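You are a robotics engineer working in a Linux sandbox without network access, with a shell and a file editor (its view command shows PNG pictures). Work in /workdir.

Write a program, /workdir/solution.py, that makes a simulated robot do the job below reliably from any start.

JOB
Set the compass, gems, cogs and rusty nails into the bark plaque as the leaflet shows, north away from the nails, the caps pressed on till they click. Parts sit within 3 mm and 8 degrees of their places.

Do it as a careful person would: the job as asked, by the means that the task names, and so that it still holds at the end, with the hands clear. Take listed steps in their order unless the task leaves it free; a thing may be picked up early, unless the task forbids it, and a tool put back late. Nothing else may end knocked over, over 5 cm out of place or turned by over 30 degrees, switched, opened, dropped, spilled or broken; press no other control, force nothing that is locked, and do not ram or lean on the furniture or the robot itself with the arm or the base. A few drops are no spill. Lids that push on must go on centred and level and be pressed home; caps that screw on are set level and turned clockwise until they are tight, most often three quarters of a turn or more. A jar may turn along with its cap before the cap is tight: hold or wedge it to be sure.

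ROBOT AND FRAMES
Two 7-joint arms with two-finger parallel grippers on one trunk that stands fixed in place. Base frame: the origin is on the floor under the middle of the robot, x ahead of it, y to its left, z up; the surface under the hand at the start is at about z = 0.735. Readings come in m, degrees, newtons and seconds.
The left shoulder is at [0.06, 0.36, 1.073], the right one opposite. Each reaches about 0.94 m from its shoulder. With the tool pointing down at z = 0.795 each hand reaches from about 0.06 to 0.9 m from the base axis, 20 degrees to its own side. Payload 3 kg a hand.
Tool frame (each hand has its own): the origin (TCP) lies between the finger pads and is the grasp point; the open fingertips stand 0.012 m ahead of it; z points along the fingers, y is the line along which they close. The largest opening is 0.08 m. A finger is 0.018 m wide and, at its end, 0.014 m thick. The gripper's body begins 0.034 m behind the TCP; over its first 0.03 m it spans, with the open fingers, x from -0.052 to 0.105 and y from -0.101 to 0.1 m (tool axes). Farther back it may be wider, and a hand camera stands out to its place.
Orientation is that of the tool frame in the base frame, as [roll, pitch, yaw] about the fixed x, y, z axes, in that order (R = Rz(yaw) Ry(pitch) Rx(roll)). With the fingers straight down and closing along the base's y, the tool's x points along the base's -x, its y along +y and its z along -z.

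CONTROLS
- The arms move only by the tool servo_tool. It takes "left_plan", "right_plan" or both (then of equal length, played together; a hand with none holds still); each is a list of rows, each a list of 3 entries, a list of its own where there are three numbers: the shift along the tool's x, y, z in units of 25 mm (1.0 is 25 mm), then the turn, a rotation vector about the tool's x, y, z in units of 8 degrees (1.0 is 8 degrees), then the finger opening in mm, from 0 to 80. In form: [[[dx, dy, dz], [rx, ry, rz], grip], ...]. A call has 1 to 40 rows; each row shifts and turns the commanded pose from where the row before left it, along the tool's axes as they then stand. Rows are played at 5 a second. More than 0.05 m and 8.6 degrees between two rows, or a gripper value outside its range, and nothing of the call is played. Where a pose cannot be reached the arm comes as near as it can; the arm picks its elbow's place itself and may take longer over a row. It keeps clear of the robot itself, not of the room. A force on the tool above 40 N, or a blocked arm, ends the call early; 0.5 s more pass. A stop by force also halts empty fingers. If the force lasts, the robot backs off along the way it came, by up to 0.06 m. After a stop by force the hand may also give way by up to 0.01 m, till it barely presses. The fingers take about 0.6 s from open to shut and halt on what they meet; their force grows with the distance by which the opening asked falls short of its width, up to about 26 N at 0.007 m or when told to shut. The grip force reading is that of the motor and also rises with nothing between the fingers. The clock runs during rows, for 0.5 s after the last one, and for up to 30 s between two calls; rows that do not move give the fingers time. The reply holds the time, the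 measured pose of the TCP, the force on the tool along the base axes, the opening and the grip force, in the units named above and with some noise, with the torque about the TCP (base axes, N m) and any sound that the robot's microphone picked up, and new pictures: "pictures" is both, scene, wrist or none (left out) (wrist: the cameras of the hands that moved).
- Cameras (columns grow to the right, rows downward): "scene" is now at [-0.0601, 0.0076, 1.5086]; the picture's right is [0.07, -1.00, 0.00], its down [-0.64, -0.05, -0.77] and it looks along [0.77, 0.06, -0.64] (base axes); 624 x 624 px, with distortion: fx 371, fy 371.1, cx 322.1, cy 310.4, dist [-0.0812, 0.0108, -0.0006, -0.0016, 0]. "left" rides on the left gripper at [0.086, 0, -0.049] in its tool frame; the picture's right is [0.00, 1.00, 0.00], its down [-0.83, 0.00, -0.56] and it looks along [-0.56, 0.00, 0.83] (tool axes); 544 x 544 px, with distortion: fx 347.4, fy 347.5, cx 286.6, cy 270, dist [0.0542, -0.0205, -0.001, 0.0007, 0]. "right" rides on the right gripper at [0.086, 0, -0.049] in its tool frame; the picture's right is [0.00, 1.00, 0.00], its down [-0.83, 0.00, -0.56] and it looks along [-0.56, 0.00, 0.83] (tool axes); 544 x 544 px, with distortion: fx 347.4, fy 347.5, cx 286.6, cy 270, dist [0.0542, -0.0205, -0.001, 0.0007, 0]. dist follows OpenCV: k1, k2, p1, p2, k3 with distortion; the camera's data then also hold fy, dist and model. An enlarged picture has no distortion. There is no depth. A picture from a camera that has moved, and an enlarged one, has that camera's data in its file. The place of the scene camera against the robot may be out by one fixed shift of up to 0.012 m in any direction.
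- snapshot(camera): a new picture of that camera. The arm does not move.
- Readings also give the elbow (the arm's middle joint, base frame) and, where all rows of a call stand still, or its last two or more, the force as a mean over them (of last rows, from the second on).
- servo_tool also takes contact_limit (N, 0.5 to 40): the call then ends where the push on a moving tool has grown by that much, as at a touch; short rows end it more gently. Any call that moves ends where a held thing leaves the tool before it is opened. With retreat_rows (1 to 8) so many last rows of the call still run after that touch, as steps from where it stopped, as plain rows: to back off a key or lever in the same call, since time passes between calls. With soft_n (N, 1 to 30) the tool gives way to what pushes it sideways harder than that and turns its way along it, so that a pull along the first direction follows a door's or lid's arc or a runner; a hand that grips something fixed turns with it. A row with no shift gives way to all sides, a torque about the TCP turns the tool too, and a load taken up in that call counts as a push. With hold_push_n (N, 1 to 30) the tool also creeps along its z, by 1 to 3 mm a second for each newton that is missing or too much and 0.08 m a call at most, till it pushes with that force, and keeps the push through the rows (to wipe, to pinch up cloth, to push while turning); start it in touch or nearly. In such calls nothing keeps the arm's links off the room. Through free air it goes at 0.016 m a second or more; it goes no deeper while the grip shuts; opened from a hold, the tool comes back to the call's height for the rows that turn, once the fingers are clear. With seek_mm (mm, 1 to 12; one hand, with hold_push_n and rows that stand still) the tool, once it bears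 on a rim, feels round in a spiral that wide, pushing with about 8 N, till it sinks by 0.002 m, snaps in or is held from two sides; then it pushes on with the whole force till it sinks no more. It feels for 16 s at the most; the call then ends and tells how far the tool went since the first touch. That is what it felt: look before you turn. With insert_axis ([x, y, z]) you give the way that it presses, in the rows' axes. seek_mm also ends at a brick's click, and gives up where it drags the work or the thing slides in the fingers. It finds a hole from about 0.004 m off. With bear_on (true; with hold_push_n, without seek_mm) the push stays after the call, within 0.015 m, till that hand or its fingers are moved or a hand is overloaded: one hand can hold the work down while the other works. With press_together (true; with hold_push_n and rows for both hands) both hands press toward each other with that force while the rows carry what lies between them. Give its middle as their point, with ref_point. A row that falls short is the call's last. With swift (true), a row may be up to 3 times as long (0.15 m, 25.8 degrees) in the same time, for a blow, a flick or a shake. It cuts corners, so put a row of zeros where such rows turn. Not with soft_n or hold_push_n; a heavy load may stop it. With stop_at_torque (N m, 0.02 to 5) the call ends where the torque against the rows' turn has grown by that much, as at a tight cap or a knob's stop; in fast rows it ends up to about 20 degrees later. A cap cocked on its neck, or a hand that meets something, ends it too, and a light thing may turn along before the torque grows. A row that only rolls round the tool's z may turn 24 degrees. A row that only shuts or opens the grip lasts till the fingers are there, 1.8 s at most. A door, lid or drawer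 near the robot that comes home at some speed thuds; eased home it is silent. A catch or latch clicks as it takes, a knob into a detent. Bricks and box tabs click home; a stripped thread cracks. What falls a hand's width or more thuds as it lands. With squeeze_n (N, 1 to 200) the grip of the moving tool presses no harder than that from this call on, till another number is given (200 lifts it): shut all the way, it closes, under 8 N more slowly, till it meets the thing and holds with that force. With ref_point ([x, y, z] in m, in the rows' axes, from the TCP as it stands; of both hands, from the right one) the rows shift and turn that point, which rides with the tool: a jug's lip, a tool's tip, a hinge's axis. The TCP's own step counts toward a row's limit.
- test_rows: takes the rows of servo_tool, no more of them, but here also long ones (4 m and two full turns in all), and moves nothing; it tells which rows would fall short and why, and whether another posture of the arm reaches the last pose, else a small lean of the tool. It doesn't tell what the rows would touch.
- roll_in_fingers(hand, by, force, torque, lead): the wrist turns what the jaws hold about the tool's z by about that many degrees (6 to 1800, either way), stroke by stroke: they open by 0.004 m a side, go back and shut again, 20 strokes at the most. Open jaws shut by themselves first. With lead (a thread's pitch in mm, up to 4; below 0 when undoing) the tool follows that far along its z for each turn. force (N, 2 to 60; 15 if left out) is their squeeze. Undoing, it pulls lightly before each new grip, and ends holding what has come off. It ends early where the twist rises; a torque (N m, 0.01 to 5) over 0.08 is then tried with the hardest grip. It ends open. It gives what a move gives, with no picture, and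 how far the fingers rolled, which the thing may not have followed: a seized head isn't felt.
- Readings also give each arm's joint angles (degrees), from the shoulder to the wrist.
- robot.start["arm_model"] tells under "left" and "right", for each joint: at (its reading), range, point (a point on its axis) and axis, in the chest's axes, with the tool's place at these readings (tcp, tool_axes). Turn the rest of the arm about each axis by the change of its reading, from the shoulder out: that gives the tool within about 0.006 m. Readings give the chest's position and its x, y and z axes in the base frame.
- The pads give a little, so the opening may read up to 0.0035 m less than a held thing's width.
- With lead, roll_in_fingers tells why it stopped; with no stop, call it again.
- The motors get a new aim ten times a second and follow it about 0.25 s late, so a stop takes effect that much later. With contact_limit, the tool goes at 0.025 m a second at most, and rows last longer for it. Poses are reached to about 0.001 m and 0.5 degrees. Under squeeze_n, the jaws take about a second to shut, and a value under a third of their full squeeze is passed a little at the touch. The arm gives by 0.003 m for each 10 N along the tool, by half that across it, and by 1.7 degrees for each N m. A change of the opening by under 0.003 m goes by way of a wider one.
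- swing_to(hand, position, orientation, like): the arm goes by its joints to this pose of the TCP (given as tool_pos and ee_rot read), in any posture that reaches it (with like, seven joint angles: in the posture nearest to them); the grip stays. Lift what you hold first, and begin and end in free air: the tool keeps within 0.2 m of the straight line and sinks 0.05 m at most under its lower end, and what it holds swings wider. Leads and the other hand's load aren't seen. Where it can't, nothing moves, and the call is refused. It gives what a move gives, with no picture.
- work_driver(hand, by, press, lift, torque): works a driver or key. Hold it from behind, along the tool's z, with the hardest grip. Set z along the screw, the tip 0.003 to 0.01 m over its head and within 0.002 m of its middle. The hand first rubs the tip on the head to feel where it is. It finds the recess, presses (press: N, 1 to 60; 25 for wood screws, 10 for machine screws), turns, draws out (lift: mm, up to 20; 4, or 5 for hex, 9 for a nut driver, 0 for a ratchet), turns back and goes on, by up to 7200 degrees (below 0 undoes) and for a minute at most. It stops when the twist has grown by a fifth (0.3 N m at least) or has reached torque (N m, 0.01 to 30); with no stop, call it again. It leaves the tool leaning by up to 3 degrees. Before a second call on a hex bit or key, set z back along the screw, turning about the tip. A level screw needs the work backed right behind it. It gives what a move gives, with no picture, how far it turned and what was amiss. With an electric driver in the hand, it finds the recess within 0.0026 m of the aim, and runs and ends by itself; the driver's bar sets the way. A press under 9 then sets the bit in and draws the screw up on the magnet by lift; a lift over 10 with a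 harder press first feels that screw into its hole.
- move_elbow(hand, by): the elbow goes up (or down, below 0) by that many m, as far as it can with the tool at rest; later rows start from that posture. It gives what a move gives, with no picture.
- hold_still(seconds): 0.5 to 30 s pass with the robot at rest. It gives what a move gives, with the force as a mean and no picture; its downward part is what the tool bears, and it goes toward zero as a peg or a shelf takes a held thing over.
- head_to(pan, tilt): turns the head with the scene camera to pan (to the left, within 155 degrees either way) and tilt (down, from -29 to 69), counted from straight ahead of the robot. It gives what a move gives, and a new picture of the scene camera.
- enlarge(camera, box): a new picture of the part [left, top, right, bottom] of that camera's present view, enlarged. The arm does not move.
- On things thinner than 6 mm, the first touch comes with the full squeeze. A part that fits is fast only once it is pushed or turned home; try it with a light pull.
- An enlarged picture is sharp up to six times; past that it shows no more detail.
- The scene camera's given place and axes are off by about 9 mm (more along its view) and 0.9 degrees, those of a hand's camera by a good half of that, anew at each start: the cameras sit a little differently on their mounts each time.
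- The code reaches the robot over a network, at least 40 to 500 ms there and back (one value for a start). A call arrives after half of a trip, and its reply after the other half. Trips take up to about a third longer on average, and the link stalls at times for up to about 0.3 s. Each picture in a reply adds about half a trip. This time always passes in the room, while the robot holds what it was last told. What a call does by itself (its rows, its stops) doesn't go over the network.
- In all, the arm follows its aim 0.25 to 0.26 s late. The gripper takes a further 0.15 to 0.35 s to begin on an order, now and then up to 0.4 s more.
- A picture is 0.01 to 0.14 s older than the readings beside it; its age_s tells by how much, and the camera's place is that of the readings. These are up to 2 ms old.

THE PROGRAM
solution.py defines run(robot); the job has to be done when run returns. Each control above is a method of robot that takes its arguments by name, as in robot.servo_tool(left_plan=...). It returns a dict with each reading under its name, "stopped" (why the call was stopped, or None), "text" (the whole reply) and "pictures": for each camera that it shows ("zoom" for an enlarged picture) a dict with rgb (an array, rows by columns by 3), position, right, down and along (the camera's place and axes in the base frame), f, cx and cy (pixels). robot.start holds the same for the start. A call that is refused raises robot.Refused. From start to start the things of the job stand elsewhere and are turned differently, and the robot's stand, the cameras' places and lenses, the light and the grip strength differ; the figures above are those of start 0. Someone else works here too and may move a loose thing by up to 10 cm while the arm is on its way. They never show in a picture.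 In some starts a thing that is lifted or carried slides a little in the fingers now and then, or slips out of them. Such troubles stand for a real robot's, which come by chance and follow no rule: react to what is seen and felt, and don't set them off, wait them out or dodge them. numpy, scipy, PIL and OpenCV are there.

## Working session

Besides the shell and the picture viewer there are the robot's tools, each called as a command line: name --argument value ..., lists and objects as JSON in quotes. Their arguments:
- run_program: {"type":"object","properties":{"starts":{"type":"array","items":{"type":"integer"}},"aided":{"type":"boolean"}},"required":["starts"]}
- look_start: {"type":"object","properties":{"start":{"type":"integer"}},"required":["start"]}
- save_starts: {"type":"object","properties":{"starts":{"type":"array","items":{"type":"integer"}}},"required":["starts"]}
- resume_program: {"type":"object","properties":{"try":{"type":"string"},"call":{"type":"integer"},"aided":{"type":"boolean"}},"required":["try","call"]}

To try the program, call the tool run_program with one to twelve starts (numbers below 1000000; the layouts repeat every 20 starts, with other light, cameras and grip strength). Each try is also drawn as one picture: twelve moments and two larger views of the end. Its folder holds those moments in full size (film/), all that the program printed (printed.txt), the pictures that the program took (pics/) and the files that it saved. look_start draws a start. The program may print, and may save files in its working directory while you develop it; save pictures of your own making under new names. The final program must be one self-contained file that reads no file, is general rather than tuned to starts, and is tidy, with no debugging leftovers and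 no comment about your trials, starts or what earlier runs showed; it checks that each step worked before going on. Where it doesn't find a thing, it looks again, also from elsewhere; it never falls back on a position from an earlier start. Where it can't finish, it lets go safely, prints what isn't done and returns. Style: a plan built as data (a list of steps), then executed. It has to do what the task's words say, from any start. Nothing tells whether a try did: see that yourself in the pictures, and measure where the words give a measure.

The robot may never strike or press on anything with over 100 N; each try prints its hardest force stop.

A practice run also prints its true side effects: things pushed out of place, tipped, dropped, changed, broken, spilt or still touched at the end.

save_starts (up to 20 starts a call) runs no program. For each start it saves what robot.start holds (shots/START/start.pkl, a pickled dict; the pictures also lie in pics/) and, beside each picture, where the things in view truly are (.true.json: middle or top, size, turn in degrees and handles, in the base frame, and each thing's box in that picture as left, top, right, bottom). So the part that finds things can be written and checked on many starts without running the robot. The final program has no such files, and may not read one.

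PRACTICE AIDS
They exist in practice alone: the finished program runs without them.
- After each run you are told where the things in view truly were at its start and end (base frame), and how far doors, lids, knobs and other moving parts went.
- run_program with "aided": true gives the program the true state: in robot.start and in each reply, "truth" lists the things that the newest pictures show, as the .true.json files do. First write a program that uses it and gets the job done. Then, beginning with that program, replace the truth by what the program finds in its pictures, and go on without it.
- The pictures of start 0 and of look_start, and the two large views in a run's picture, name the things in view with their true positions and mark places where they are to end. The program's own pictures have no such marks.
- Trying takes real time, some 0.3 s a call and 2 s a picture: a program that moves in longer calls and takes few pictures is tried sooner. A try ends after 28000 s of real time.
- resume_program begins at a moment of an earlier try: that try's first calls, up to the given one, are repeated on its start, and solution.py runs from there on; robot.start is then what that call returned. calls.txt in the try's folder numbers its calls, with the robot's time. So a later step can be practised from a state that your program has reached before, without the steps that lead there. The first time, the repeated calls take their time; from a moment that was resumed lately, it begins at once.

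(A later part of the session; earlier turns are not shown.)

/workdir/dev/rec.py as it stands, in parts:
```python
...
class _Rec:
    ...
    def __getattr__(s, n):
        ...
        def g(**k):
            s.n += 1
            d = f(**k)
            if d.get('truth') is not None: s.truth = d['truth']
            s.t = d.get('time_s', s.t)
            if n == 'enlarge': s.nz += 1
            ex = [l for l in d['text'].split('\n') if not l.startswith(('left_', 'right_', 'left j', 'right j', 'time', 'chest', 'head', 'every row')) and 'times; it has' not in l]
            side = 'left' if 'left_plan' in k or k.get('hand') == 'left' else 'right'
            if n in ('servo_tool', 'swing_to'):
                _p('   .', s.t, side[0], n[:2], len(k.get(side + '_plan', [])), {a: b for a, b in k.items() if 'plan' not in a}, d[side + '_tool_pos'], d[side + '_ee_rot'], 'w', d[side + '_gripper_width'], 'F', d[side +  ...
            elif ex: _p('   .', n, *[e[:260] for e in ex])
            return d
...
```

```bash
cd /workdir; for s in 1 7; do echo == $s; grep -n -B7 -A4 -i "above\|40 N\|blocked" runs/012_start$s/trace.txt | cut -c1-330; done
```

```text
== 1
186-   . 299.6 l se 10 {} [0.6293, 0.1009, 0.8239] [-180.0, 0.0, 71.9] w 0.042 F [-0.2, -1.7, -0.5] q [-2, 37, 27, 109, -26, 40, -67]
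187-> insert [   6.9   27.2   13.  -108.    -0.1   -0.1]
188-< held_fit large cog [ 7.7 25.9 40.2] T0 yaw-90 s0.95 | err [ 0.7 -0.1  0.2] T0 yaw-90.0 moved [0. 0. 0.] 0.1deg [0.1s z54]
189-   . 301.8 l se 5 {'contact_limit': 4} [0.6291, 0.1014, 0.8099] [-180.0, 0.0, 71.9] w 0.042 F [1.2, 0.1, -1.0] q [-1, 39, 26, 109, -26, 38, -67]
190-   . 303.5 l se 4 {'contact_limit': 4} [0.6287, 0.1018, 0.8059] [-180.0, 0.0, 71.9] w 0.042 F [0.9, -0.8, -1.4] q [-1, 39, 26, 109, -27, 38, -67]
191-   . 306.6 l se 12 {'contact_limit': 4} [0.6286, 0.1029, 0.7879] [179.9, 0.5, 71.9] w 0.042 F [0.3, -1.8, 2.3] q [0, 41, 25, 108, -28, 36, -66]
192-< insert [   6.8   27.7   13.2 -108.    -0.5    0.1] [0.1s z54]
193:   . 307.8 l se 2 {} [0.6286, 0.104, 0.7874] [-180.0, 0.4, 72.0] w 0.0533 F [1.0, 0.8, -0.8] q [0, 41, 25, 108, -28, 36, -66] stops so far: 1, the hardest at 40 N stopped in row 1 (left hand): the force on the tool passed its limit at 40 N (the readings are from after the stop); the commanded pose is now the measured one
194:   . 309.8 l se 6 {'contact_limit': 8} [0.629, 0.1043, 0.8039] [-180.0, 0.4, 72.0] w 0.0491 F [0.2, 0.2, 0.8] q [-1, 39, 26, 109, -26, 38, -67] stops so far: 1, the hardest at 40 N
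195:   . 311.3 l se 4 {} [0.6283, 0.1047, 0.8379] [-180.0, 0.4, 72.0] w 0.0491 F [0.8, 0.0, -0.2] q [-3, 36, 28, 110, -24, 40, -68] stops so far: 1, the hardest at 40 N
196-< seated_fit large cog [ 8.  27.7  4.1] T0 yaw-90 s0.92 | err [-0.  -0.3  0.1] T0 yaw-90.0 off [0.9 0.2 0.1] ok=True [0.1s z55]
197-> attempt ======== medium cog onto its pin #0 t=311.3 call=191
198:   . 315.2 l se 12 {} [0.4201, 0.4992, 1.0278] [-179.9, 0.3, 159.9] w 0.0491 F [-0.1, -0.6, -0.3] q [-34, -26, 13, 152, 7, 54, -47] stops so far: 1, the hardest at 40 N
199:   . 316.9 l sw 0 {'hand': 'left', 'position': [0.42000000000000004, 0.4999999999999997, 1.0299999999999998], 'orientation': [180.0, 0.0, 160.00000000000003], 'like': [-4.8, -26.7, -16.3, 151.5, -8.7, 54.4, -34.7]} [0.4199, 0.5006, 1.0301] [-179.9, 0.2, 159.8] w 0.0491 F [0.1, 0.3, -0.3] q [-6, -27, -16, 151, -8, 55, -35] st
200:   . 320.4 r se 12 {} [0.4333, -0.1503, 0.8231] [-179.9, 0.1, -160.2] w 0.0795 F [-0.6, 0.2, -0.3] q [17, 11, 11, 151, -7, 18, 15] stops so far: 1, the hardest at 40 N
201-  id medium cog [-175.7 -225.1  -36.2] T0 yaw160 s0.95 | err [ 0.3 -0.1 -0.2] T0 yaw160.0 [0.1s z56]
202-< choose right [-175.7 -225.1  -26.9  -19.9    0.     0. ] style (0.0, 0.0, 0.0) open 42 direct=True [0.1s z56]
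203:   . 324.0 r se 9 {} [0.4458, -0.1501, 0.7915] [-179.9, 0.2, 160.1] w 0.0416 F [-0.3, -0.5, -0.7] q [24, 18, 4, 148, -5, 15, 52] stops so far: 1, the hardest at 40 N
204:   . 326.5 r se 7 {'contact_limit': 5} [0.4466, -0.1494, 0.7658] [-179.9, 0.2, 160.1] w 0.0416 F [0.3, -0.4, 0.2] q [25, 22, 2, 146, -6, 11, 53] stops so far: 1, the hardest at 40 N
205:   . 328.9 r se 8 {'contact_limit': 5} [0.4455, -0.1501, 0.7474] [-179.9, 0.2, 160.1] w 0.0416 F [0.0, 0.6, 0.2] q [26, 26, 2, 146, -6, 9, 53] stops so far: 1, the hardest at 40 N
206:   . 331.0 r se 2 {} [0.4455, -0.1502, 0.7474] [-179.9, 0.2, 160.1] w 0.0306 F [-0.5, 0.1, 0.0] q [26, 26, 2, 146, -6, 9, 53] stops so far: 1, the hardest at 40 N
207:   . 333.1 r se 7 {'contact_limit': 10} [0.4459, -0.15, 0.7674] [-179.9, 0.1, 160.1] w 0.0306 F [-0.4, -0.9, -0.8] q [25, 22, 2, 147, -6, 11, 53] stops so far: 1, the hardest at 40 N
208:   . 334.7 r se 4 {} [0.4462, -0.1499, 0.7916] [-179.9, -0.2, 160.1] w 0.0306 F [-0.4, 0.1, -0.6] q [24, 18, 4, 148, -4, 15, 51] stops so far: 1, the hardest at 40 N
209-< held_fit medium cog [-175.4 -225.6    8.7] T1 yaw160 s0.90 | err [ 0.6 -0.6  0.7] T0 yaw160.0 moved [-0.2 -0.1 -0. ] 0.3deg [0.1s z58]
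210-< plaque_drift [ 0.2 -0.7] -0.07 [0.0s z59]
211:   . 340.3 r se 19 {} [0.6213, 0.063, 0.8234] [179.7, 0.7, -90.3] w 0.0306 F [0.3, 0.0, -0.9] q [18, 48, 23, 89, -22, 48, -41] stops so far: 1, the hardest at 40 N
212-> insert [ -1.  -12.7  12.9  89.8  -0.7  -0. ]
213-< held_fit medium cog [ -0.5 -11.9  40.4] T0 yaw-90 s0.87 | err [ 0.5 -0.9  0.4] T1 yaw-90.0 moved [-0.1  0.   0. ] 0.2deg [0.1s z60]
214:   . 342.5 r se 5 {'contact_limit': 4} [0.6211, 0.0621, 0.8103] [179.7, 0.7, -90.3] w 0.0306 F [-0.5, 0.3, 0.2] q [18, 49, 23, 89, -23, 47, -40] stops so far: 1, the hardest at 40 N
215:   . 344.2 r se 4 {'contact_limit': 4} [0.6214, 0.0632, 0.8048] [-179.8, 0.2, -90.3] w 0.0306 F [-0.1, -0.2, -1.0] q [19, 50, 22, 88, -23, 46, -40] stops so far: 1, the hardest at 40 N
216:   . 347.1 r se 11 {'contact_limit': 4} [0.6203, 0.0628, 0.7875] [-179.9, 0.6, -90.3] w 0.0306 F [-0.2, 0.4, 0.5] q [19, 51, 22, 88, -24, 45, -40] stops so far: 1, the hardest at 40 N stopped in row 11 (right hand): the force on the tool changed by as much as was asked; the commanded pose now lies on the row's line, as far a
217-< insert [ -1.5 -12.7  13.5  89.7  -0.6  -0.1] [0.1s z60]
218:   . 348.5 r se 2 {} [0.6203, 0.0628, 0.7876] [-179.9, 0.6, -90.3] w 0.0376 F [-0.2, -0.5, 1.1] q [19, 51, 22, 88, -24, 45, -40] stops so far: 1, the hardest at 40 N
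219:   . 350.4 r se 6 {'contact_limit': 8} [0.6205, 0.0623, 0.8029] [-179.9, 0.6, -90.3] w 0.0378 F [0.6, 0.5, -1.1] q [18, 50, 22, 89, -23, 46, -40] stops so far: 1, the hardest at 40 N
220:   . 352.0 r se 4 {} [0.6207, 0.0626, 0.8389] [-179.9, 0.6, -90.3] w 0.0378 F [-0.2, -0.3, 0.4] q [18, 46, 24, 90, -22, 49, -41] stops so far: 1, the hardest at 40 N
221-< seated_fit medium cog [ -1.9 -12.1   4.5] T1 yaw-90 s0.57 | err [ 0.1 -0.1  0.5] T0 yaw-90.0 off [-1.1  0.1  0.5] ok=True [0.1s z61]
222-> attempt ======== small cog onto its pin #0 t=352.0 call=216
223:   . 355.7 r se 11 {} [0.6142, -0.2959, 0.8527] [-179.8, -0.1, -100.1] w 0.0797 F [-0.3, -0.1, -0.4] q [-15, 23, 21, 126, -15, 34, -63] stops so far: 1, the hardest at 40 N
224-  id small cog [   0.3 -361.7  -18.1] T1 yaw26 s0.77 | err [ 0.3  0.3 -0.1] T0 yaw66.0 [0.1s z62]
225-< choose right [   0.3 -361.7   -8.8   80.2    0.     0. ] style (0.0, 0.0, 0.0) open 34 direct=True [0.2s z62]
226:   . 358.4 r se 5 {} [0.6215, -0.2847, 0.811] [179.9, -0.2, -99.8] w 0.034 F [-0.7, -0.8, 0.2] q [-12, 30, 18, 123, -18, 31, -60] stops so far: 1, the hardest at 40 N
227:   . 360.9 r se 7 {'contact_limit': 5} [0.6227, -0.2852, 0.783] [179.9, -0.7, -99.8] w 0.034 F [-0.5, 0.3, -0.4] q [-10, 33, 16, 121, -20, 28, -58] stops so far: 1, the hardest at 40 N
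228:   . 363.0 r se 7 {'contact_limit': 5} [0.6206, -0.2862, 0.7659] [179.9, -0.7, -99.8] w 0.034 F [0.2, -0.1, -0.8] q [-9, 35, 15, 121, -21, 26, -58] stops so far: 1, the hardest at 40 N
229:   . 364.6 r se 2 {} [0.6206, -0.2865, 0.766] [179.9, -1.0, -99.8] w 0.0235 F [-0.3, -0.6, 0.2] q [-9, 35, 15, 121, -22, 27, -57] stops so far: 1, the hardest at 40 N
230:   . 366.7 r se 7 {'contact_limit': 10} [0.6211, -0.2858, 0.7861] [179.9, -1.0, -99.8] w 0.0235 F [-0.4, 0.8, 0.1] q [-10, 33, 16, 122, -20, 28, -58] stops so far: 1, the hardest at 40 N
231:   . 368.3 r se 4 {} [0.6202, -0.2855, 0.8105] [179.9, -1.0, -99.8] w 0.0235 F [-0.1, -0.1, -0.4] q [-11, 29, 18, 123, -19, 31, -59] stops so far: 1, the hardest at 40 N
232-< held_fit small cog [  -1.6 -360.3   26.7] T1 yaw26 s0.80 | err [ 0.4 -0.3 -0.3] T0 yaw66.0 moved [-0.1 -0.1 -0.4] 0.5deg [0.1s z64]
233-< plaque_drift [-0.7 -0.7] -0.15 [0.0s z65]
234:   . 372.9 r se 14 {} [0.6021, 0.0347, 0.823] [-179.8, 0.2, -135.9] w 0.0235 F [1.0, -0.5, -0.6] q [23, 41, 14, 98, -14, 42, 0] stops so far: 1, the hardest at 40 N
235-> insert [-18.5 -39.6  13.8  43.8   0.1  -0.1]
236-< held_fit small cog [-19.2 -40.4  39.4] T1 yaw-10 s0.84 | err [ 0.8 -0.4  0.4] T1 yaw30.0 moved [ 0.2  0.  -0.2] 0.9deg [0.1s z66]
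237:   . 375.1 r se 5 {'contact_limit': 4} [0.6045, 0.036, 0.809] [180.0, -0.8, -136.2] w 0.0235 F [-0.2, 0.8, -0.1] q [24, 43, 14, 96, -14, 43, 1] stops so far: 1, the hardest at 40 N
238:   . 376.5 r se 3 {'contact_limit': 4} [0.6032, 0.0366, 0.8067] [-179.6, -1.1, -136.2] w 0.0235 F [-0.9, 0.6, -0.3] q [24, 43, 14, 96, -14, 43, 1] stops so far: 1, the hardest at 40 N
239:   . 379.6 r se 12 {'contact_limit': 4} [0.6039, 0.0359, 0.7878] [-179.7, -1.1, -136.2] w 0.0235 F [-0.6, -0.5, 3.3] q [24, 46, 13, 96, -15, 42, 1] stops so far: 1, the hardest at 40 N
240-< insert [-17.9 -39.6  13.8  43.8   1.1  -0.3] [0.1s z66]
241:   . 381.1 r se 2 {} [0.6041, 0.0363, 0.7875] [-179.9, -0.8, -136.2] w 0.0309 F [-0.1, 1.6, 2.6] q [24, 46, 13, 96, -15, 41, 1] stops so far: 1, the hardest at 40 N
242:   . 383.1 r se 6 {'contact_limit': 8} [0.6036, 0.0357, 0.8023] [-179.8, -1.0, -136.2] w 0.0305 F [-0.1, -0.7, -0.1] q [24, 44, 13, 96, -14, 42, 1] stops so far: 1, the hardest at 40 N
243:   . 384.6 r se 4 {} [0.6031, 0.0354, 0.8364] [-179.8, -1.0, -136.2] w 0.0305 F [0.5, -0.6, 0.0] q [24, 40, 14, 97, -13, 45, 0] stops so far: 1, the hardest at 40 N
244-< seated_fit small cog [-15.6 -39.6   4.4] T1 yaw-90 s0.84 | err [ 0.4 -0.6  0.4] T0 yaw30.0 off [ 2.2 -0.5  0.4] ok=False [0.1s z67]
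245-< plaque_drift [ 0.3 -0.4] 0.81 [0.0s z68]
246-> attempt ======== cap onto the pin of the large cog #0 t=384.6 call=240
247:   . 389.1 r se 14 {} [0.4177, -0.4999, 1.0273] [179.9, 0.2, -159.8] w 0.0305 F [0.9, 0.1, -0.6] q [-12, -26, -9, 152, -5, 54, -38] stops so far: 1, the hardest at 40 N
248:   . 391.9 l se 9 {} [0.475, 0.3066, 0.8422] [179.9, 0.0, 159.8] w 0.0798 F [-0.4, -0.4, -0.6] q [9, 6, -1, 153, 0, 21, -13] stops so far: 1, the hardest at 40 N
249-  id cap [-136.2  226.   -15.7] T0 yaw2 s0.85 | err [-0.2  0.  -0.7] T0 yaw-30.0 [0.1s z69]
250:   . 396.0 l se 13 {} [0.4903, 0.3103, 0.8406] [-179.9, -0.1, 80.0] w 0.0798 F [-0.6, 0.5, -0.3] q [-1, 8, 7, 150, -3, 22, -91] stops so far: 1, the hardest at 40 N
251-  id cap [-136.3  226.   -15.6] T0 yaw3 s0.82 | err [-0.3 -0.  -0.6] T0 yaw-30.0 [0.5s z70]
252-< choose left [-136.3  226.    -8.   -68.6    0.     0. ] style (0.0, 0.0, 0.0) open 23 direct=True [0.1s z70]
253:   . 399.5 l se 8 {} [0.4853, 0.3015, 0.8114] [-179.9, -0.1, 111.4] w 0.0222 F [0.1, 0.1, -0.2] q [4, 13, 3, 150, -2, 17, -59] stops so far: 1, the hardest at 40 N
254:   . 402.0 l se 7 {'contact_limit': 5} [0.4857, 0.3014, 0.7849] [179.7, 0.1, 113.3] w 0.0222 F [0.0, -0.7, 0.7] q [5, 18, 2, 149, -3, 12, -56] stops so far: 1, the hardest at 40 N
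255:   . 404.4 l se 8 {'contact_limit': 5} [0.4861, 0.3007, 0.7669] [-179.9, -0.1, 113.3] w 0.0222 F [0.2, 0.5, -1.4] q [5, 22, 2, 148, -4, 10, -56] stops so far: 1, the hardest at 40 N
256:   . 406.0 l se 2 {} [0.4861, 0.3007, 0.767] [-179.9, -0.1, 113.3] w 0.0139 F [0.5, -0.7, -0.2] q [5, 22, 2, 148, -4, 10, -56] stops so far: 1, the hardest at 40 N
257:   . 408.1 l se 7 {'contact_limit': 10} [0.4856, 0.3012, 0.787] [-179.9, -0.1, 113.3] w 0.0139 F [-0.7, -0.1, 0.1] q [5, 18, 2, 149, -3, 13, -56] stops so far: 1, the hardest at 40 N
258:   . 409.7 l se 4 {} [0.4845, 0.3016, 0.8112] [-179.9, -0.1, 113.3] w 0.0138 F [-0.1, -0.6, 0.7] q [4, 13, 3, 150, -2, 17, -57] stops so far: 1, the hardest at 40 N
259-< held_fit cap [-137.6  226.7   29.1] T0 yaw5 s0.69 | err [ 0.4 -0.3  0.1] T0 yaw-35.0 moved [-0.3  0.2 -0.5] 0.2deg [0.1s z72]
260-< plaque_drift [ 0.4 -0.5] 0.85 [0.0s z73]
261:   . 413.9 l se 12 {} [0.6304, 0.1001, 0.8254] [-179.5, -0.4, 108.8] w 0.0138 F [0.5, -0.2, -0.5] q [18, 34, 7, 109, -6, 38, -42] stops so far: 1, the hardest at 40 N
262-> insert [  8.   27.1  21.8 -71.1   0.6  -0.3]
263-< held_fit cap [ 8.7 25.4 43.4] T0 yaw1 s0.69 | err [ 0.7  0.4 -0.6] T1 yaw-39.0 moved [ 0.   0.1 -0.1] 0.2deg [0.0s z74]
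264:   . 416.0 l se 5 {'contact_limit': 4} [0.6306, 0.1015, 0.8118] [-179.5, -0.4, 108.8] w 0.0138 F [0.0, -0.1, 0.9] q [18, 36, 7, 109, -7, 37, -42] stops so far: 1, the hardest at 40 N
265:   . 417.6 l se 4 {'contact_limit': 4} [0.6293, 0.1029, 0.8064] [-179.7, -0.9, 108.8] w 0.0138 F [-0.1, 0.4, -0.2] q [18, 36, 6, 109, -7, 36, -42] stops so far: 1, the hardest at 40 N
266:   . 419.9 l se 8 {'contact_limit': 4} [0.6296, 0.1024, 0.7984] [-179.7, -0.9, 108.8] w 0.0138 F [0.3, 0.0, 0.3] q [18, 37, 6, 109, -7, 36, -42] stops so far: 1, the hardest at 40 N stopped in row 8 (left hand): the force on the tool changed by as much as was asked; the commanded pose now lies on the row's line, as far along
267-< insert [  7.8  27.2  23.7 -71.1   0.9  -0.3] [0.1s z74]
268:   . 422.2 l se 8 {'contact_limit': 16} [0.6302, 0.1023, 0.7972] [-179.9, -0.8, 108.8] w 0.0138 F [-0.6, 2.2, 11.2] q [18, 37, 6, 109, -8, 35, -42] heard: snap stops so far: 1, the hardest at 40 N
269:   . 424.2 l se 2 {} [0.6301, 0.1024, 0.7972] [-179.9, -0.7, 108.8] w 0.0207 F [0.5, -0.1, -0.8] q [18, 37, 6, 109, -8, 35, -42] stops so far: 1, the hardest at 40 N
270:   . 426.1 l se 6 {'contact_limit': 8} [0.6297, 0.1028, 0.8064] [-179.9, -0.7, 108.8] w 0.0207 F [-0.1, -0.5, 0.5] q [18, 36, 7, 109, -7, 36, -42] stops so far: 1, the hardest at 40 N
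271:   . 427.7 l se 4 {} [0.6296, 0.1021, 0.8412] [-179.9, -0.7, 108.8] w 0.0207 F [-0.1, -0.4, 0.1] q [17, 32, 7, 110, -7, 39, -42] stops so far: 1, the hardest at 40 N
272-> attempt ======== cap onto the pin of the medium cog #0 t=427.7 call=267
273:   . 429.9 l se 6 {} [0.4871, 0.0812, 0.8402] [-179.8, -0.2, 99.8] w 0.0798 F [-0.9, 0.1, -0.4] q [20, 18, 12, 135, -8, 28, -42] stops so far: 1, the hardest at 40 N
274-  id cap [-134.    -4.3  -15.7] T0 yaw2 s0.89 | err [ 0.  -0.3 -0.7] T0 yaw-167.0 [0.1s z75]
275:   . 434.0 l se 13 {} [0.4979, 0.0712, 0.8411] [-179.8, 0.1, 20.0] w 0.0798 F [1.4, -0.3, 0.1] q [6, 21, 26, 132, -18, 30, -114] stops so far: 1, the hardest at 40 N
276-  id cap [-133.9   -4.4  -15.8] T0 yaw0 s0.68 | err [ 0.1 -0.4 -0.8] T0 yaw-167.0 [0.7s z76]
277-< choose left [-136.9   -4.4   -8.2 -179.9    0.     0. ] style (0.0, 0.0, -3.0) open 23 direct=True [0.8s z76]
278:   . 438.3 l se 7 {} [0.4854, 0.0702, 0.8114] [-179.7, 0.1, 0.0] w 0.023 F [0.3, -0.2, 0.7] q [4, 25, 27, 133, -26, 27, -128] stops so far: 1, the hardest at 40 N
279:   . 440.9 l se 7 {'contact_limit': 5} [0.4855, 0.0707, 0.785] [-179.7, 0.2, 0.6] w 0.023 F [0.3, 0.3, 0.3] q [8, 29, 23, 132, -28, 24, -126] stops so far: 1, the hardest at 40 N
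280:   . 443.4 l se 8 {'contact_limit': 5} [0.4848, 0.0718, 0.7659] [-179.7, 0.2, 0.5] w 0.023 F [0.3, -0.4, 0.6] q [10, 31, 21, 131, -30, 22, -124] stops so far: 1, the hardest at 40 N
281:   . 444.9 l se 2 {} [0.4848, 0.0719, 0.7659] [179.8, 0.2, 0.5] w 0.0139 F [0.3, 0.3, 0.4] q [9, 31, 21, 131, -30, 22, -124] stops so far: 1, the hardest at 40 N
282:   . 447.1 l se 7 {'contact_limit': 10} [0.4842, 0.0707, 0.7855] [179.8, 0.2, 0.5] w 0.0139 F [0.4, -0.2, -0.8] q [7, 28, 24, 132, -28, 24, -126] stops so far: 1, the hardest at 40 N
283:   . 448.6 l se 4 {} [0.4839, 0.0706, 0.8111] [179.8, 0.2, 0.5] w 0.0139 F [0.0, 0.2, -0.2] q [5, 25, 27, 133, -24, 26, -128] stops so far: 1, the hardest at 40 N
284-< held_fit cap [-135.1   -5.    29.7] T0 yaw1 s0.76 | err [-0.1 -1.  -0.3] T0 yaw-167.0 moved [-0.3  0.2 -0.4] 0.1deg [0.1s z78]
< truncated lines 102-437 >
...63, -3, 59, -42] stops so far: 1, the hardest at 40 N
333:   . 551.9 l se 2 {} [0.7986, 0.2596, 0.7682] [-179.8, -7.1, 126.9] w 0.0135 F [-0.5, -0.3, 0.7] q [10, 63, -3, 64, -3, 59, -42] stops so far: 1, the hardest at 40 N
334:   . 554.1 l se 7 {'contact_limit': 10} [0.7987, 0.259, 0.7868] [-179.8, -7.1, 126.9] w 0.0135 F [0.2, 1.1, 0.0] q [10, 61, -3, 65, -3, 60, -42] stops so far: 1, the hardest at 40 N
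335:   . 555.6 l se 4 {} [0.7992, 0.2591, 0.8109] [-179.8, -7.1, 126.9] w 0.0135 F [-0.8, 0.5, -0.4] q [10, 58, -3, 66, -3, 62, -43] stops so far: 1, the hardest at 40 N
336-< held_fit cap [127.8 333.9  27. ] T0 yaw1 s0.70 | err [ 0.8 -0.1 -1. ] T1 yaw-76.0 moved [-0.2  0.2 -0.3] 0.1deg [0.1s z101]
337-< plaque_drift [0.6 0.1] 0.02 [0.0s z102]
338:   . 560.9 l se 16 {} [0.656, -0.1133, 0.8261] [-179.9, -7.4, 90.4] w 0.0135 F [-0.3, -0.9, 0.6] q [36, 61, 7, 59, -13, 66, -44] stops so far: 1, the hardest at 40 N
339-> insert [-16.6 -38.7  23.1 -89.7   7.4  -0.1]
340-< held_fit cap [-15.7 -38.4  42.3] T0 yaw-36 s0.71 | err [ 0.3 -0.4 -0.7] T1 yaw-112.0 moved [ 0.  -0.  -0.1] 0.1deg [0.1s z103]
341:   . 563.1 l se 5 {'contact_limit': 4} [0.6556, -0.1128, 0.8129] [-179.9, -7.4, 90.4] w 0.0135 F [0.3, -0.5, -0.2] q [36, 62, 7, 58, -13, 65, -44] stops so far: 1, the hardest at 40 N
342:   . 564.8 l se 4 {'contact_limit': 4} [0.6549, -0.1132, 0.8084] [-179.9, -7.4, 90.4] w 0.0135 F [0.3, -0.1, 0.8] q [36, 62, 7, 58, -13, 65, -44] stops so far: 1, the hardest at 40 N
343:   . 566.9 l se 8 {'contact_limit': 4} [0.6558, -0.1135, 0.7997] [-179.9, -7.9, 90.4] w 0.0135 F [-0.3, -0.6, 1.0] q [36, 64, 7, 57, -13, 65, -44] stops so far: 1, the hardest at 40 N stopped in row 7 (left hand): the force on the tool changed by as much as was asked; the commanded pose now lies on the row's line, as far alo
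344-< insert [-16.1 -38.9  24.5 -89.7   7.9  -0.1] [0.1s z103]
345:   . 569.2 l se 8 {'contact_limit': 16} [0.6559, -0.1138, 0.7984] [-180.0, -7.7, 90.4] w 0.0135 F [-4.8, 3.3, 12.8] q [36, 64, 7, 57, -13, 65, -44] heard: snap stops so far: 1, the hardest at 40 N
346:   . 571.2 l se 2 {} [0.6559, -0.1138, 0.7984] [-179.9, -7.8, 90.4] w 0.0205 F [-1.1, -0.6, -0.5] q [36, 64, 7, 57, -13, 65, -44] stops so far: 1, the hardest at 40 N
347:   . 573.2 l se 6 {'contact_limit': 8} [0.6561, -0.1136, 0.8076] [-179.9, -7.8, 90.4] w 0.0205 F [-0.8, -0.2, 1.3] q [36, 63, 7, 57, -13, 66, -44] stops so far: 1, the hardest at 40 N
348:   . 574.8 l se 4 {} [0.6561, -0.1146, 0.8435] [-180.0, -7.8, 90.4] w 0.0205 F [0.1, 0.2, -0.1] q [36, 60, 7, 58, -13, 68, -44] stops so far: 1, the hardest at 40 N
349-> attempt ======== nail into the middle groove #0 t=574.8 call=350
350:   . 577.8 l se 9 {} [0.694, 0.1575, 0.8777] [180.0, 0.1, 100.0] w 0.0796 F [0.6, -0.4, 0.0] q [11, 34, 8, 100, -6, 46, -59] stops so far: 1, the hardest at 40 N
351-  id nail [ 28.3 200.   -7. ] T0 yaw-90 s0.88 | err [ 0.3  0.  -0. ] T0 yaw-90.0 [0.2s z104]
352-< choose left [ 28.3 200.    1.5 -89.9   0.1  -0. ] style (-90.0, 0.0, 0.0) open 14 direct=True [0.1s z104]
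353:   . 580.8 l se 6 {} [0.7003, 0.1244, 0.8211] [179.6, 0.0, 90.2] w 0.0145 F [0.2, 1.1, -0.5] q [12, 42, 9, 95, -9, 43, -64] stops so far: 1, the hardest at 40 N
354:   . 583.4 l se 7 {'contact_limit': 5} [0.6999, 0.1253, 0.7947] [179.8, 0.2, 90.2] w 0.0145 F [-0.4, -0.3, -0.2] q [12, 45, 9, 95, -9, 41, -64] stops so far: 1, the hardest at 40 N
355:   . 585.8 l se 8 {'contact_limit': 5} [0.7001, 0.1256, 0.7767] [179.8, 0.2, 90.1] w 0.0145 F [-1.0, 0.1, -0.4] q [13, 47, 8, 94, -10, 39, -64] stops so far: 1, the hardest at 40 N
356:   . 587.4 l se 2 {} [0.7001, 0.1255, 0.7768] [-179.9, 0.2, 90.1] w 0.0048 F [0.5, 0.0, -0.4] q [12, 47, 8, 94, -9, 40, -64] stops so far: 1, the hardest at 40 N
357:   . 589.6 l se 7 {'contact_limit': 10} [0.7, 0.1255, 0.7964] [-179.9, 0.2, 90.1] w 0.0048 F [-0.5, -0.6, 0.1] q [12, 45, 9, 95, -9, 41, -64] stops so far: 1, the hardest at 40 N
358:   . 591.2 l se 4 {} [0.7001, 0.1256, 0.8219] [-179.9, 0.2, 90.1] w 0.0048 F [-0.2, -0.6, -0.5] q [12, 42, 9, 95, -9, 43, -65] stops so far: 1, the hardest at 40 N
359-< held_fit nail [ 28.5 199.8  38. ] T0 yaw-90 s0.78 | err [ 0.5 -0.2 -0. ] T0 yaw-90.0 moved [-0.1 -0.  -0.1] 0.4deg [0.1s z106]
360-< plaque_drift [ 0.8 -0.1] 0.10 [0.0s z107]
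361:   . 595.7 l se 12 {} [0.6025, -0.0763, 0.8131] [-179.9, 0.2, 90.1] w 0.0048 F [0.4, 0.8, -0.7] q [30, 46, 10, 91, -10, 44, -46] stops so far: 1, the hardest at 40 N
362-> insert [-70.2  -2.9  13.7 -89.8  -0.2  -0. ]
363-< held_fit nail [-69.2  -1.8  29.2] T0 yaw-90 s0.72 | err [0.8 0.2 0.2] T0 yaw-90.0 moved [ 0.2  0.2 -0.1] 0.3deg [0.0s z108]
364:   . 597.9 l se 5 {'contact_limit': 4} [0.6018, -0.0775, 0.7998] [-179.9, 0.2, 90.1] w 0.0048 F [-0.2, 0.4, -0.9] q [30, 47, 10, 90, -10, 43, -45] stops so far: 1, the hardest at 40 N
365:   . 599.5 l se 4 {'contact_limit': 4} [0.6019, -0.0773, 0.794] [-179.9, 0.2, 90.1] w 0.0048 F [0.8, -0.2, -0.8] q [30, 48, 10, 90, -10, 43, -45] stops so far: 1, the hardest at 40 N
366:   . 601.1 l se 4 {'contact_limit': 4} [0.6008, -0.0781, 0.7886] [179.6, -0.3, 90.1] w 0.0048 F [-0.3, 0.1, -0.8] q [31, 48, 9, 90, -11, 42, -44] stops so far: 1, the hardest at 40 N
367-< insert [-71.   -3.4  13.4 -90.    0.3   0.4] [0.1s z108]
368:   . 602.7 l se 2 {} [0.6009, -0.0781, 0.7888] [179.6, -0.3, 90.1] w 0.012 F [-1.0, 0.2, 0.3] q [31, 48, 9, 90, -11, 42, -44] stops so far: 1, the hardest at 40 N
369:   . 604.7 l se 6 {'contact_limit': 8} [0.6016, -0.0786, 0.8036] [179.6, -0.3, 90.1] w 0.012 F [-1.1, -0.1, -0.2] q [31, 47, 10, 90, -11, 44, -45] stops so far: 1, the hardest at 40 N
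370:   . 606.2 l se 4 {} [0.6016, -0.0784, 0.8396] [179.6, -0.2, 90.1] w 0.012 F [-0.2, -1.0, 0.1] q [30, 43, 10, 91, -10, 47, -45] stops so far: 1, the hardest at 40 N
371-< seated_fit nail [-69.8  -2.    0.1] T1 yaw-90 s0.57 | err [0.2 1.  0.1] T0 yaw-90.0 off [0.4 1.3 0.1] ok=True [0.1s z109]
372-> attempt ======== nail into the north groove #0 t=606.2 call=373
373:   . 609.8 l se 9 {} [0.7552, 0.1629, 0.8666] [-179.9, 0.2, 99.9] w 0.0802 F [-0.5, 0.6, 0.0] q [10, 44, 7, 83, -6, 53, -61] stops so far: 1, the hardest at 40 N
374-  id nail [ 76.7 200.2  -7. ] T0 yaw-90 s0.87 | err [0.7 0.2 0. ] T0 yaw-90.0 [0.3s z110]
375-< choose left [ 76.7 200.2   1.5  90.    0.2  -0. ] style (90.0, 0.0, 0.0) open 14 direct=True [1.7s z110]
376:   . 618.7 l se 26 {} [0.7473, 0.1267, 0.8217] [179.7, -0.4, -89.8] w 0.014 F [-1.3, -0.1, -0.3] q [36, 52, -23, 81, 23, 52, 97] stops so far: 1, the hardest at 40 N
377:   . 621.4 l se 7 {'contact_limit': 5} [0.7476, 0.126, 0.7944] [179.7, -0.4, -89.8] w 0.014 F [-0.3, -0.1, 0.1] q [35, 55, -22, 80, 24, 50, 97] stops so far: 1, the hardest at 40 N
378:   . 623.5 l se 7 {'contact_limit': 5} [0.7489, 0.125, 0.7779] [-179.8, -0.4, -89.8] w 0.014 F [-0.5, -0.3, 0.9] q [35, 57, -21, 79, 24, 48, 97] stops so far: 1, the hardest at 40 N
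379:   . 625.1 l se 2 {} [0.7489, 0.125, 0.7778] [-179.8, -0.3, -89.9] w 0.005 F [-0.9, 0.5, 0.4] q [35, 57, -21, 79, 24, 48, 97] stops so far: 1, the hardest at 40 N
380:   . 627.3 l se 7 {'contact_limit': 10} [0.7481, 0.1255, 0.7974] [-179.8, -0.3, -89.9] w 0.005 F [0.8, -0.2, -0.7] q [35, 55, -22, 80, 24, 50, 97] stops so far: 1, the hardest at 40 N
381:   . 628.9 l se 4 {} [0.747, 0.1261, 0.8217] [-179.8, -0.4, -89.8] w 0.005 F [0.7, -0.8, 0.0] q [36, 52, -22, 81, 23, 51, 97] stops so far: 1, the hardest at 40 N
382-< held_fit nail [ 75.3 201.1  37. ] T0 yaw-90 s0.67 | err [ 0.3  0.1 -0. ] T1 yaw-90.0 moved [0.1 0.2 0. ] 0.1deg [0.0s z112]
383-< plaque_drift [ 0.8 -0.1] 0.08 [0.0s z113]
384:   . 636.5 l se 28 {} [0.6218, -0.0715, 0.8181] [-179.9, 0.2, 90.3] w 0.005 F [0.0, 0.3, -0.9] q [28, 47, 12, 87, -11, 47, -46] stops so far: 1, the hardest at 40 N
385-> insert [-49.4   3.3  19.5 -89.9   0.   -0. ]
386-< held_fit nail [-49.7   2.8  33.2] T1 yaw90 s0.70 | err [ 0.3 -0.2  0.2] T1 yaw90.0 moved [0.1 0.1 0.1] 0.9deg [0.1s z114]
387:   . 638.8 l se 5 {'contact_limit': 4} [0.6211, -0.0711, 0.806] [-179.9, 0.7, 90.4] w 0.005 F [0.4, 1.0, -0.1] q [28, 48, 12, 88, -11, 45, -46] stops so far: 1, the hardest at 40 N
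388:   . 640.6 l se 5 {'contact_limit': 4} [0.623, -0.0713, 0.7991] [-179.9, 0.7, 90.4] w 0.005 F [0.2, -0.1, -0.7] q [28, 49, 11, 87, -11, 45, -46] stops so far: 1, the hardest at 40 N
389:   . 642.2 l se 4 {'contact_limit': 4} [0.6231, -0.0711, 0.7956] [-179.9, 1.2, 89.9] w 0.005 F [-0.2, 0.5, -0.2] q [28, 50, 12, 87, -11, 44, -47] stops so far: 1, the hardest at 40 N
390-< insert [-48.7   3.6  20.4 -90.2  -1.2  -0.1] [0.1s z114]
391:   . 643.6 l se 2 {} [0.6232, -0.0711, 0.7957] [-179.9, 1.2, 89.9] w 0.0124 F [0.2, 0.4, -0.3] q [28, 50, 12, 87, -11, 44, -47] stops so far: 1, the hardest at 40 N
392:   . 645.6 l se 6 {'contact_limit': 8} [0.6226, -0.0713, 0.8109] [-179.9, 1.3, 89.9] w 0.0124 F [-0.3, -0.5, 0.3] q [27, 48, 12, 88, -11, 45, -47] stops so far: 1, the hardest at 40 N
393:   . 647.2 l se 4 {} [0.6224, -0.0713, 0.8464] [-179.9, 1.2, 89.8] w 0.0124 F [0.3, -0.7, 0.6] q [27, 44, 13, 88, -10, 48, -47] stops so far: 1, the hardest at 40 N
394-< seated_fit nail [-48.9   4.7   0. ] T0 yaw90 s0.62 | err [0.1 1.7 0. ] T0 yaw90.0 off [0.4 1.9 0. ] ok=True [0.0s z115]
395-> attempt ======== nail into the south groove #0 t=647.2 call=397
396:   . 650.4 l se 8 {} [0.6558, 0.1608, 0.8669] [-180.0, -0.2, 100.1] w 0.08 F [-0.5, -0.1, -0.2] q [11, 29, 8, 110, -6, 41, -58] stops so far: 1, the hardest at 40 N
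397-  id nail [-19.5 199.5  -6.9] T0 yaw-90 s0.88 | err [ 0.5 -0.5  0.1] T0 yaw-90.0 [0.3s z116]
398-< choose left [-19.5 199.6   1.6  90.1   0.3  -0. ] style (90.0, 0.0, 0.0) open 14 direct=True [2.1s z116]
399:   . 659.6 l se 26 {} [0.6508, 0.1256, 0.824] [-179.8, -0.3, -89.8] w 0.0141 F [-0.3, 0.2, 0.7] q [43, 38, -23, 107, 22, 39, 98] stops so far: 1, the hardest at 40 N
400:   . 662.3 l se 7 {'contact_limit': 5} [0.6514, 0.1255, 0.7971] [-179.8, -0.3, -89.8] w 0.0141 F [0.1, -0.3, -0.6] q [42, 41, -21, 106, 23, 37, 97] stops so far: 1, the hardest at 40 N
401:   . 664.7 l se 8 {'contact_limit': 5} [0.6528, 0.1242, 0.7764] [179.9, 0.1, -90.1] w 0.0141 F [-0.5, -0.1, 0.1] q [41, 43, -20, 105, 24, 36, 97] stops so far: 1, the hardest at 40 N
402:   . 666.2 l se 2 {} [0.6527, 0.1243, 0.7763] [179.9, 0.1, -90.1] w 0.0052 F [0.4, 0.6, -0.3] q [41, 43, -20, 105, 24, 36, 97] stops so far: 1, the hardest at 40 N
403:   . 668.5 l se 7 {'contact_limit': 10} [0.653, 0.1237, 0.7964] [179.9, 0.1, -90.1] w 0.0052 F [0.6, -0.4, -0.2] q [42, 41, -21, 105, 23, 38, 97] stops so far: 1, the hardest at 40 N
404:   . 670.0 l se 4 {} [0.6536, 0.1248, 0.8208] [179.9, 0.1, -90.1] w 0.0052 F [-0.4, -0.7, -1.2] q [43, 38, -22, 106, 22, 40, 98] stops so far: 1, the hardest at 40 N
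405-< held_fit nail [-18.2 200.   37.8] T0 yaw-90 s0.72 | err [-0.2 -1.   0.8] T1 yaw-90.0 moved [0.1 0.2 0.1] 0.1deg [0.0s z118]
406-< plaque_drift [ 0.7 -0.1] 0.09 [0.0s z119]
407:   . 677.5 l se 28 {} [0.5797, -0.0707, 0.8153] [-179.9, 0.2, 90.4] w 0.0052 F [-0.1, 0.3, -1.3] q [27, 42, 14, 97, -14, 42, -42] stops so far: 1, the hardest at 40 N
408-> insert [-91.5   3.4  17.8 -90.   -0.3   0. ]
409-< held_fit nail [-91.8   3.5  32.3] T0 yaw90 s0.67 | err [0.2 0.5 0.3] T1 yaw90.0 moved [ 0.   0.2 -0. ] 0.1deg [0.1s z120]
410:   . 679.8 l se 5 {'contact_limit': 4} [0.5796, -0.071, 0.802] [-179.9, 0.2, 89.9] w 0.0052 F [-0.1, 0.5, 0.3] q [27, 44, 14, 96, -14, 41, -42] stops so far: 1, the hardest at 40 N
411:   . 681.3 l se 4 {'contact_limit': 4} [0.5806, -0.0708, 0.7986] [-179.9, 0.2, 90.4] w 0.0052 F [-0.3, 1.0, -0.4] q [27, 44, 14, 96, -14, 41, -42] stops so far: 1, the hardest at 40 N
412:   . 682.9 l se 4 {'contact_limit': 4} [0.58, -0.0715, 0.7926] [179.6, 0.7, 90.4] w 0.0052 F [-0.2, 0.5, -0.3] q [27, 45, 14, 97, -15, 39, -41] stops so far: 1, the hardest at 40 N
413-< insert [-91.8   3.2  17.4 -89.7  -0.7   0.4] [0.1s z120]
414:   . 684.9 l se 2 {} [0.58, -0.0715, 0.7927] [179.6, 0.7, 90.4] w 0.0119 F [-0.2, 0.3, -0.2] q [27, 45, 14, 97, -15, 39, -41] stops so far: 1, the hardest at 40 N
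415:   . 686.9 l se 6 {'contact_limit': 8} [0.5797, -0.0714, 0.8087] [179.6, 0.7, 90.4] w 0.0119 F [0.9, 0.6, 0.3] q [27, 43, 14, 97, -14, 41, -42] stops so far: 1, the hardest at 40 N
416:   . 688.5 l se 4 {} [0.5798, -0.072, 0.8435] [179.6, 0.7, 90.4] w 0.0119 F [-1.1, -0.7, -0.4] q [26, 39, 15, 98, -13, 44, -42] stops so far: 1, the hardest at 40 N
417-< seated_fit nail [-91.    3.8   0. ] T0 yaw90 s0.62 | err [0.  1.8 0. ] T0 yaw90.0 off [0.3 1.  0. ] ok=True [0.1s z121]
418-> review =========
419:   . 692.8 l se 14 {} [0.4238, 0.4986, 1.0313] [180.0, -0.1, 160.1] w 0.0119 F [0.3, -0.1, 0.2] q [-10, -25, -11, 150, -6, 55, -36] stops so far: 1, the hardest at 40 N
420-< plaque_drift [ 0.7 -0.1] 0.09 [0.0s z122]
421-< seated_fit teal gem [60.1 37.4  4. ] T0 yaw-89 s0.75 | err [ 1.1  0.4 -0. ] T0 yaw53.0 off [1.5 0.5 0. ] ok=True [0.1s z122]
422-< seated_fit orange gem [ 30.6 -41.9   4. ] T0 yaw-90 s0.68 | err [ 1.6 -0.9 -0. ] T0 yaw-120.0 off [ 1.9 -0.8  0. ] ok=False [0.0s z122]
423:   . 697.2 r se 14 {} [0.691, -0.1132, 0.8649] [-179.8, 0.1, -160.1] w 0.0798 F [-0.9, 0.8, 0.1] q [14, 37, 8, 97, -7, 46, 6] stops so far: 1, the hardest at 40 N
424-< seated_fit orange gem [ 30.1 -41.1   4. ] T0 yaw-90 s0.71 | err [ 1.1 -0.1  0. ] T0 yaw-120.0 off [ 1.3 -0.   0.1] ok=True [0.1s z123]
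425-< seated_fit compass [ 73.7 -12.8   8.8] T2 yaw-89 s0.71 | err [-0.3  0.2 -0.2] T0 yaw-89.0 off [ 1.  -0.8  0. ] ok=True [0.0s z123]
426-< seated_fit cap [ 9.5 28.  14.4] T0 yaw-91 s0.77 | err [ 0.5  0.  -0.6] T0 yaw72.0 off [0.8 0.1 0. ] ok=True [0.0s z123]
427-< seated_fit cap [  0.7 -11.8  14.4] T0 yaw-91 s0.73 | err [ 0.7 -0.8 -0.6] T0 yaw-150.0 off [ 1.  -0.2 -0. ] ok=True [0.0s z123]
428-< seated_fit cap [-15.2 -38.9  14.4] T0 yaw-90 s0.84 | err [ 0.8 -0.9 -0.6] T0 yaw-112.0 off [ 1.  -0.3  0. ] ok=True [0.0s z123]
429-< seated_fit nail [-70.1  -3.6   0. ] T0 yaw-90 s0.57 | err [-0.1 -0.6  0. ] T0 yaw-90.0 off [ 0.2 -0.4  0. ] ok=True [0.0s z123]
430-< seated_fit nail [-49.4  -0.1   0. ] T1 yaw89 s0.55 | err [-0.4 -3.1  0. ] T0 yaw90.0 off [-0.1 -2.9  0. ] ok=False [0.0s z123]
431:   . 700.1 r se 5 {} [0.589, -0.0774, 0.8936] [-179.8, -0.1, -159.7] w 0.0798 F [0.6, -0.2, 0.7] q [18, 23, 11, 116, -6, 42, 12] stops so far: 1, the hardest at 40 N
432-< seated_fit nail [-49.3   2.8   0.1] T0 yaw90 s0.63 | err [-0.3 -0.2  0.1] T0 yaw90.0 off [-0.   0.   0.1] ok=True [0.1s z124]
433-< seated_fit nail [-91.7   2.1  -0. ] T1 yaw89 s0.66 | err [-0.7  0.1 -0. ] T0 yaw90.0 off [-0.4 -0.6 -0. ] ok=True [0.0s z124]
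434-> let_go 
435:   . 701.5 r se 1 {} [0.5892, -0.0774, 0.8935] [-179.8, -0.1, -159.7] w 0.0798 F [-0.2, -0.2, -0.1] q [18, 23, 11, 116, -6, 42, 12] stops so far: 1, the hardest at 40 N
436:   . 704.5 r se 11 {} [0.4189, -0.5009, 1.0294] [179.7, 0.1, -160.0] w 0.0798 F [0.4, 0.8, -0.8] q [-9, -26, -13, 151, -6, 55, -36] stops so far: 1, the hardest at 40 N
437-END t 704.5 cpu 82.171904409 zooms 125
```

```bash
cd /workdir && awk '/pin of the small cog #0/{n++} n==1' runs/012_start4/trace.txt | head -24 | cut -c1-330
```

```text
> attempt ======== cap onto the pin of the small cog #0 t=473.9 call=335
   . 478.9 l se 21 {} [0.8225, 0.0549, 0.8182] [179.6, 12.0, 160.0] w 0.0799 F [0.8, 0.4, -0.3] q [19, 65, 5, 56, -7, 47, 5]
  id cap [182.6 -30.5 -31.7] T121 yaw-111 s0.83 | err [0.6 0.5 0.3] T118 yaw162.0 [0.5s z92]
   . 482.1 l se 8 {} [0.818, 0.1057, 0.8512] [179.7, 11.8, 120.0] w 0.0799 F [-0.2, 0.1, -0.4] q [6, 59, 17, 64, -8, 50, -41]
  id cap [182.9 -30.6 -31.9] T121 yaw-107 s0.77 | err [0.9 0.4 0.1] T118 yaw162.0 [0.8s z93]
< choose NONE [4.2s z93]
! attempt there is no way to take hold of the cap
> let_go 
   . 488.2 l se 1 {} [0.818, 0.1055, 0.8512] [179.7, 11.8, 120.0] w 0.0799 F [-0.2, -0.6, -0.8] q [6, 59, 17, 64, -8, 50, -40]
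   . 491.6 l se 14 {} [0.4196, 0.4999, 1.0271] [-179.9, 0.6, 159.8] w 0.0799 F [0.0, 1.6, 0.0] q [-23, -26, 2, 152, 2, 53, -43]
< survey 
      nail [ -8.  207.5 -19. ] T0 yaw-90 s0.85 | err [ 12.    7.5 -12. ] T0 yaw-90.0
      nail [ 27.9 201.3  -7. ] T0 yaw-89 s0.85 | err [-0.1  1.3  0. ] T0 yaw-90.0
      nail [ 89.2 206.9 -19. ] T0 yaw-90 s0.82 | err [ 13.2   6.9 -12. ] T0 yaw-90.0
      cap [181.5 -31.  -31.7] T122 yaw-113 s0.70 | err [-0.5  0.   0.3] T118 yaw162.0 [4.1s z96]
> attempt ======== cap onto the pin of the small cog #1 t=491.6 call=346
   . 500.8 l se 18 {} [0.8223, 0.0542, 0.8161] [180.0, 12.0, 159.9] w 0.0799 F [-0.1, 0.6, -0.6] q [15, 66, 13, 56, -16, 47, 8]
  id cap [182.7 -30.5 -31.7] T121 yaw-110 s0.84 | err [0.7 0.5 0.3] T118 yaw162.0 [0.7s z97]
   . 504.3 l se 8 {} [0.8184, 0.1055, 0.8481] [-179.9, 11.9, 119.9] w 0.0799 F [-0.2, 0.6, 0.2] q [2, 61, 25, 63, -17, 51, -37]
  id cap [182.9 -30.6 -31.9] T120 yaw-110 s0.81 | err [0.9 0.4 0.1] T118 yaw162.0 [0.8s z98]
< choose NONE [3.2s z98]
! attempt there is no way to take hold of the cap
> let_go 
   . 509.4 l se 1 {} [0.8184, 0.1054, 0.8482] [-179.9, 11.9, 120.0] w 0.0799 F [0.6, -0.3, 0.4] q [2, 61, 25, 63, -17, 51, -37]
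```

```bash
cd /workdir && sed -i "s/'head', 'every row'))/'head', 'every row', 'stops so far'))/" dev/rec.py; sed -i 's/ stops so far: [0-9]*, the hardest at [0-9]* N//' runs/012*/trace.txt; grep -n -B6 -A3 "passed its limit" runs/012_start7/trace.txt | sed 's/ q \[[^]]*\]//' | cut -c1-200; for s in 0 1 4 6 7 9; do grep -A1 "^< insert" runs/012_start$s/trace.txt | grep "se 2 {}" | sed 's/.* w \([0-9.]*\) .*/\1/' | tr '\n' ' '; echo; done
```

```text
111-> insert [ 72.7 -13.   14.3  53.6  -0.7  -0.1]
112-< held_fit brass bezel [ 71.2 -13.7  28.2] T0 yaw36 s0.78 | err [ 0.2  0.3 -0.8] T0 yaw-75.0 moved [ 0.1 -0.  -0.1] 0.0deg [0.1s z37]
113-   . 205.0 r se 5 {'contact_limit': 4} [0.7431, -0.0886, 0.8008] [-180.0, 0.5, -126.0] w 0.0531 F [0.7, 0.1, -0.4]
114-   . 206.6 r se 4 {'contact_limit': 4} [0.7447, -0.0871, 0.7948] [180.0, 0.5, -126.5] w 0.0531 F [-0.1, 0.3, -0.9]
115-   . 208.6 r se 6 {'contact_limit': 4} [0.7448, -0.0869, 0.7874] [-179.8, 0.8, -126.5] w 0.0531 F [0.6, -0.5, 2.2]
116-< insert [ 73.  -12.4  13.4  53.4  -0.8  -0.2] [0.1s z37]
117:   . 209.7 r se 2 {} [0.7448, -0.087, 0.7876] [179.9, 0.6, -126.4] w 0.0655 F [0.4, 0.3, 0.0] stopped in row 2 (right hand): the force on the tool passed its limit at 40 N (the readings are from a
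118-   . 211.7 r se 6 {'contact_limit': 8} [0.7448, -0.0863, 0.8031] [179.9, 0.6, -126.4] w 0.0597 F [0.7, -0.4, -0.3]
119-   . 213.2 r se 4 {} [0.7453, -0.0871, 0.8379] [179.9, 0.6, -126.4] w 0.0597 F [-0.8, 0.1, -0.2]
120-< seated_fit brass bezel [ 72.3 -13.1   1. ] T0 yaw-88 s0.73 | err [-0.7 -0.1 -0. ] T0 yaw-76.0 off [-0.2 -0.2 -0.4] ok=True [0.0s z38]
0.0279 0.0274 0.0596 0.0506 0.0495 0.0379 0.0309 0.0123 0.0119 0.0125 
0.0272 0.0276 0.0605 0.0503 0.0533 0.0376 0.0309 0.0123 0.0122 0.0125 
0.0279 0.0279 0.0603 0.0507 0.0474 0.0377 0.0309 0.012 0.012 0.0124 
0.0281 0.0278 0.0606 0.0507 0.049 0.0388 0.0308 0.012 0.0123 0.0123 
0.0272 0.0276 0.0655 0.0505 0.0473 0.0376 0.0295 0.012 0.0124 0.0119 
0.0277 0.0273 0.0605 0.0507 0.0491 0.0392 0.0298 0.0122 0.0121 0.0121 
```

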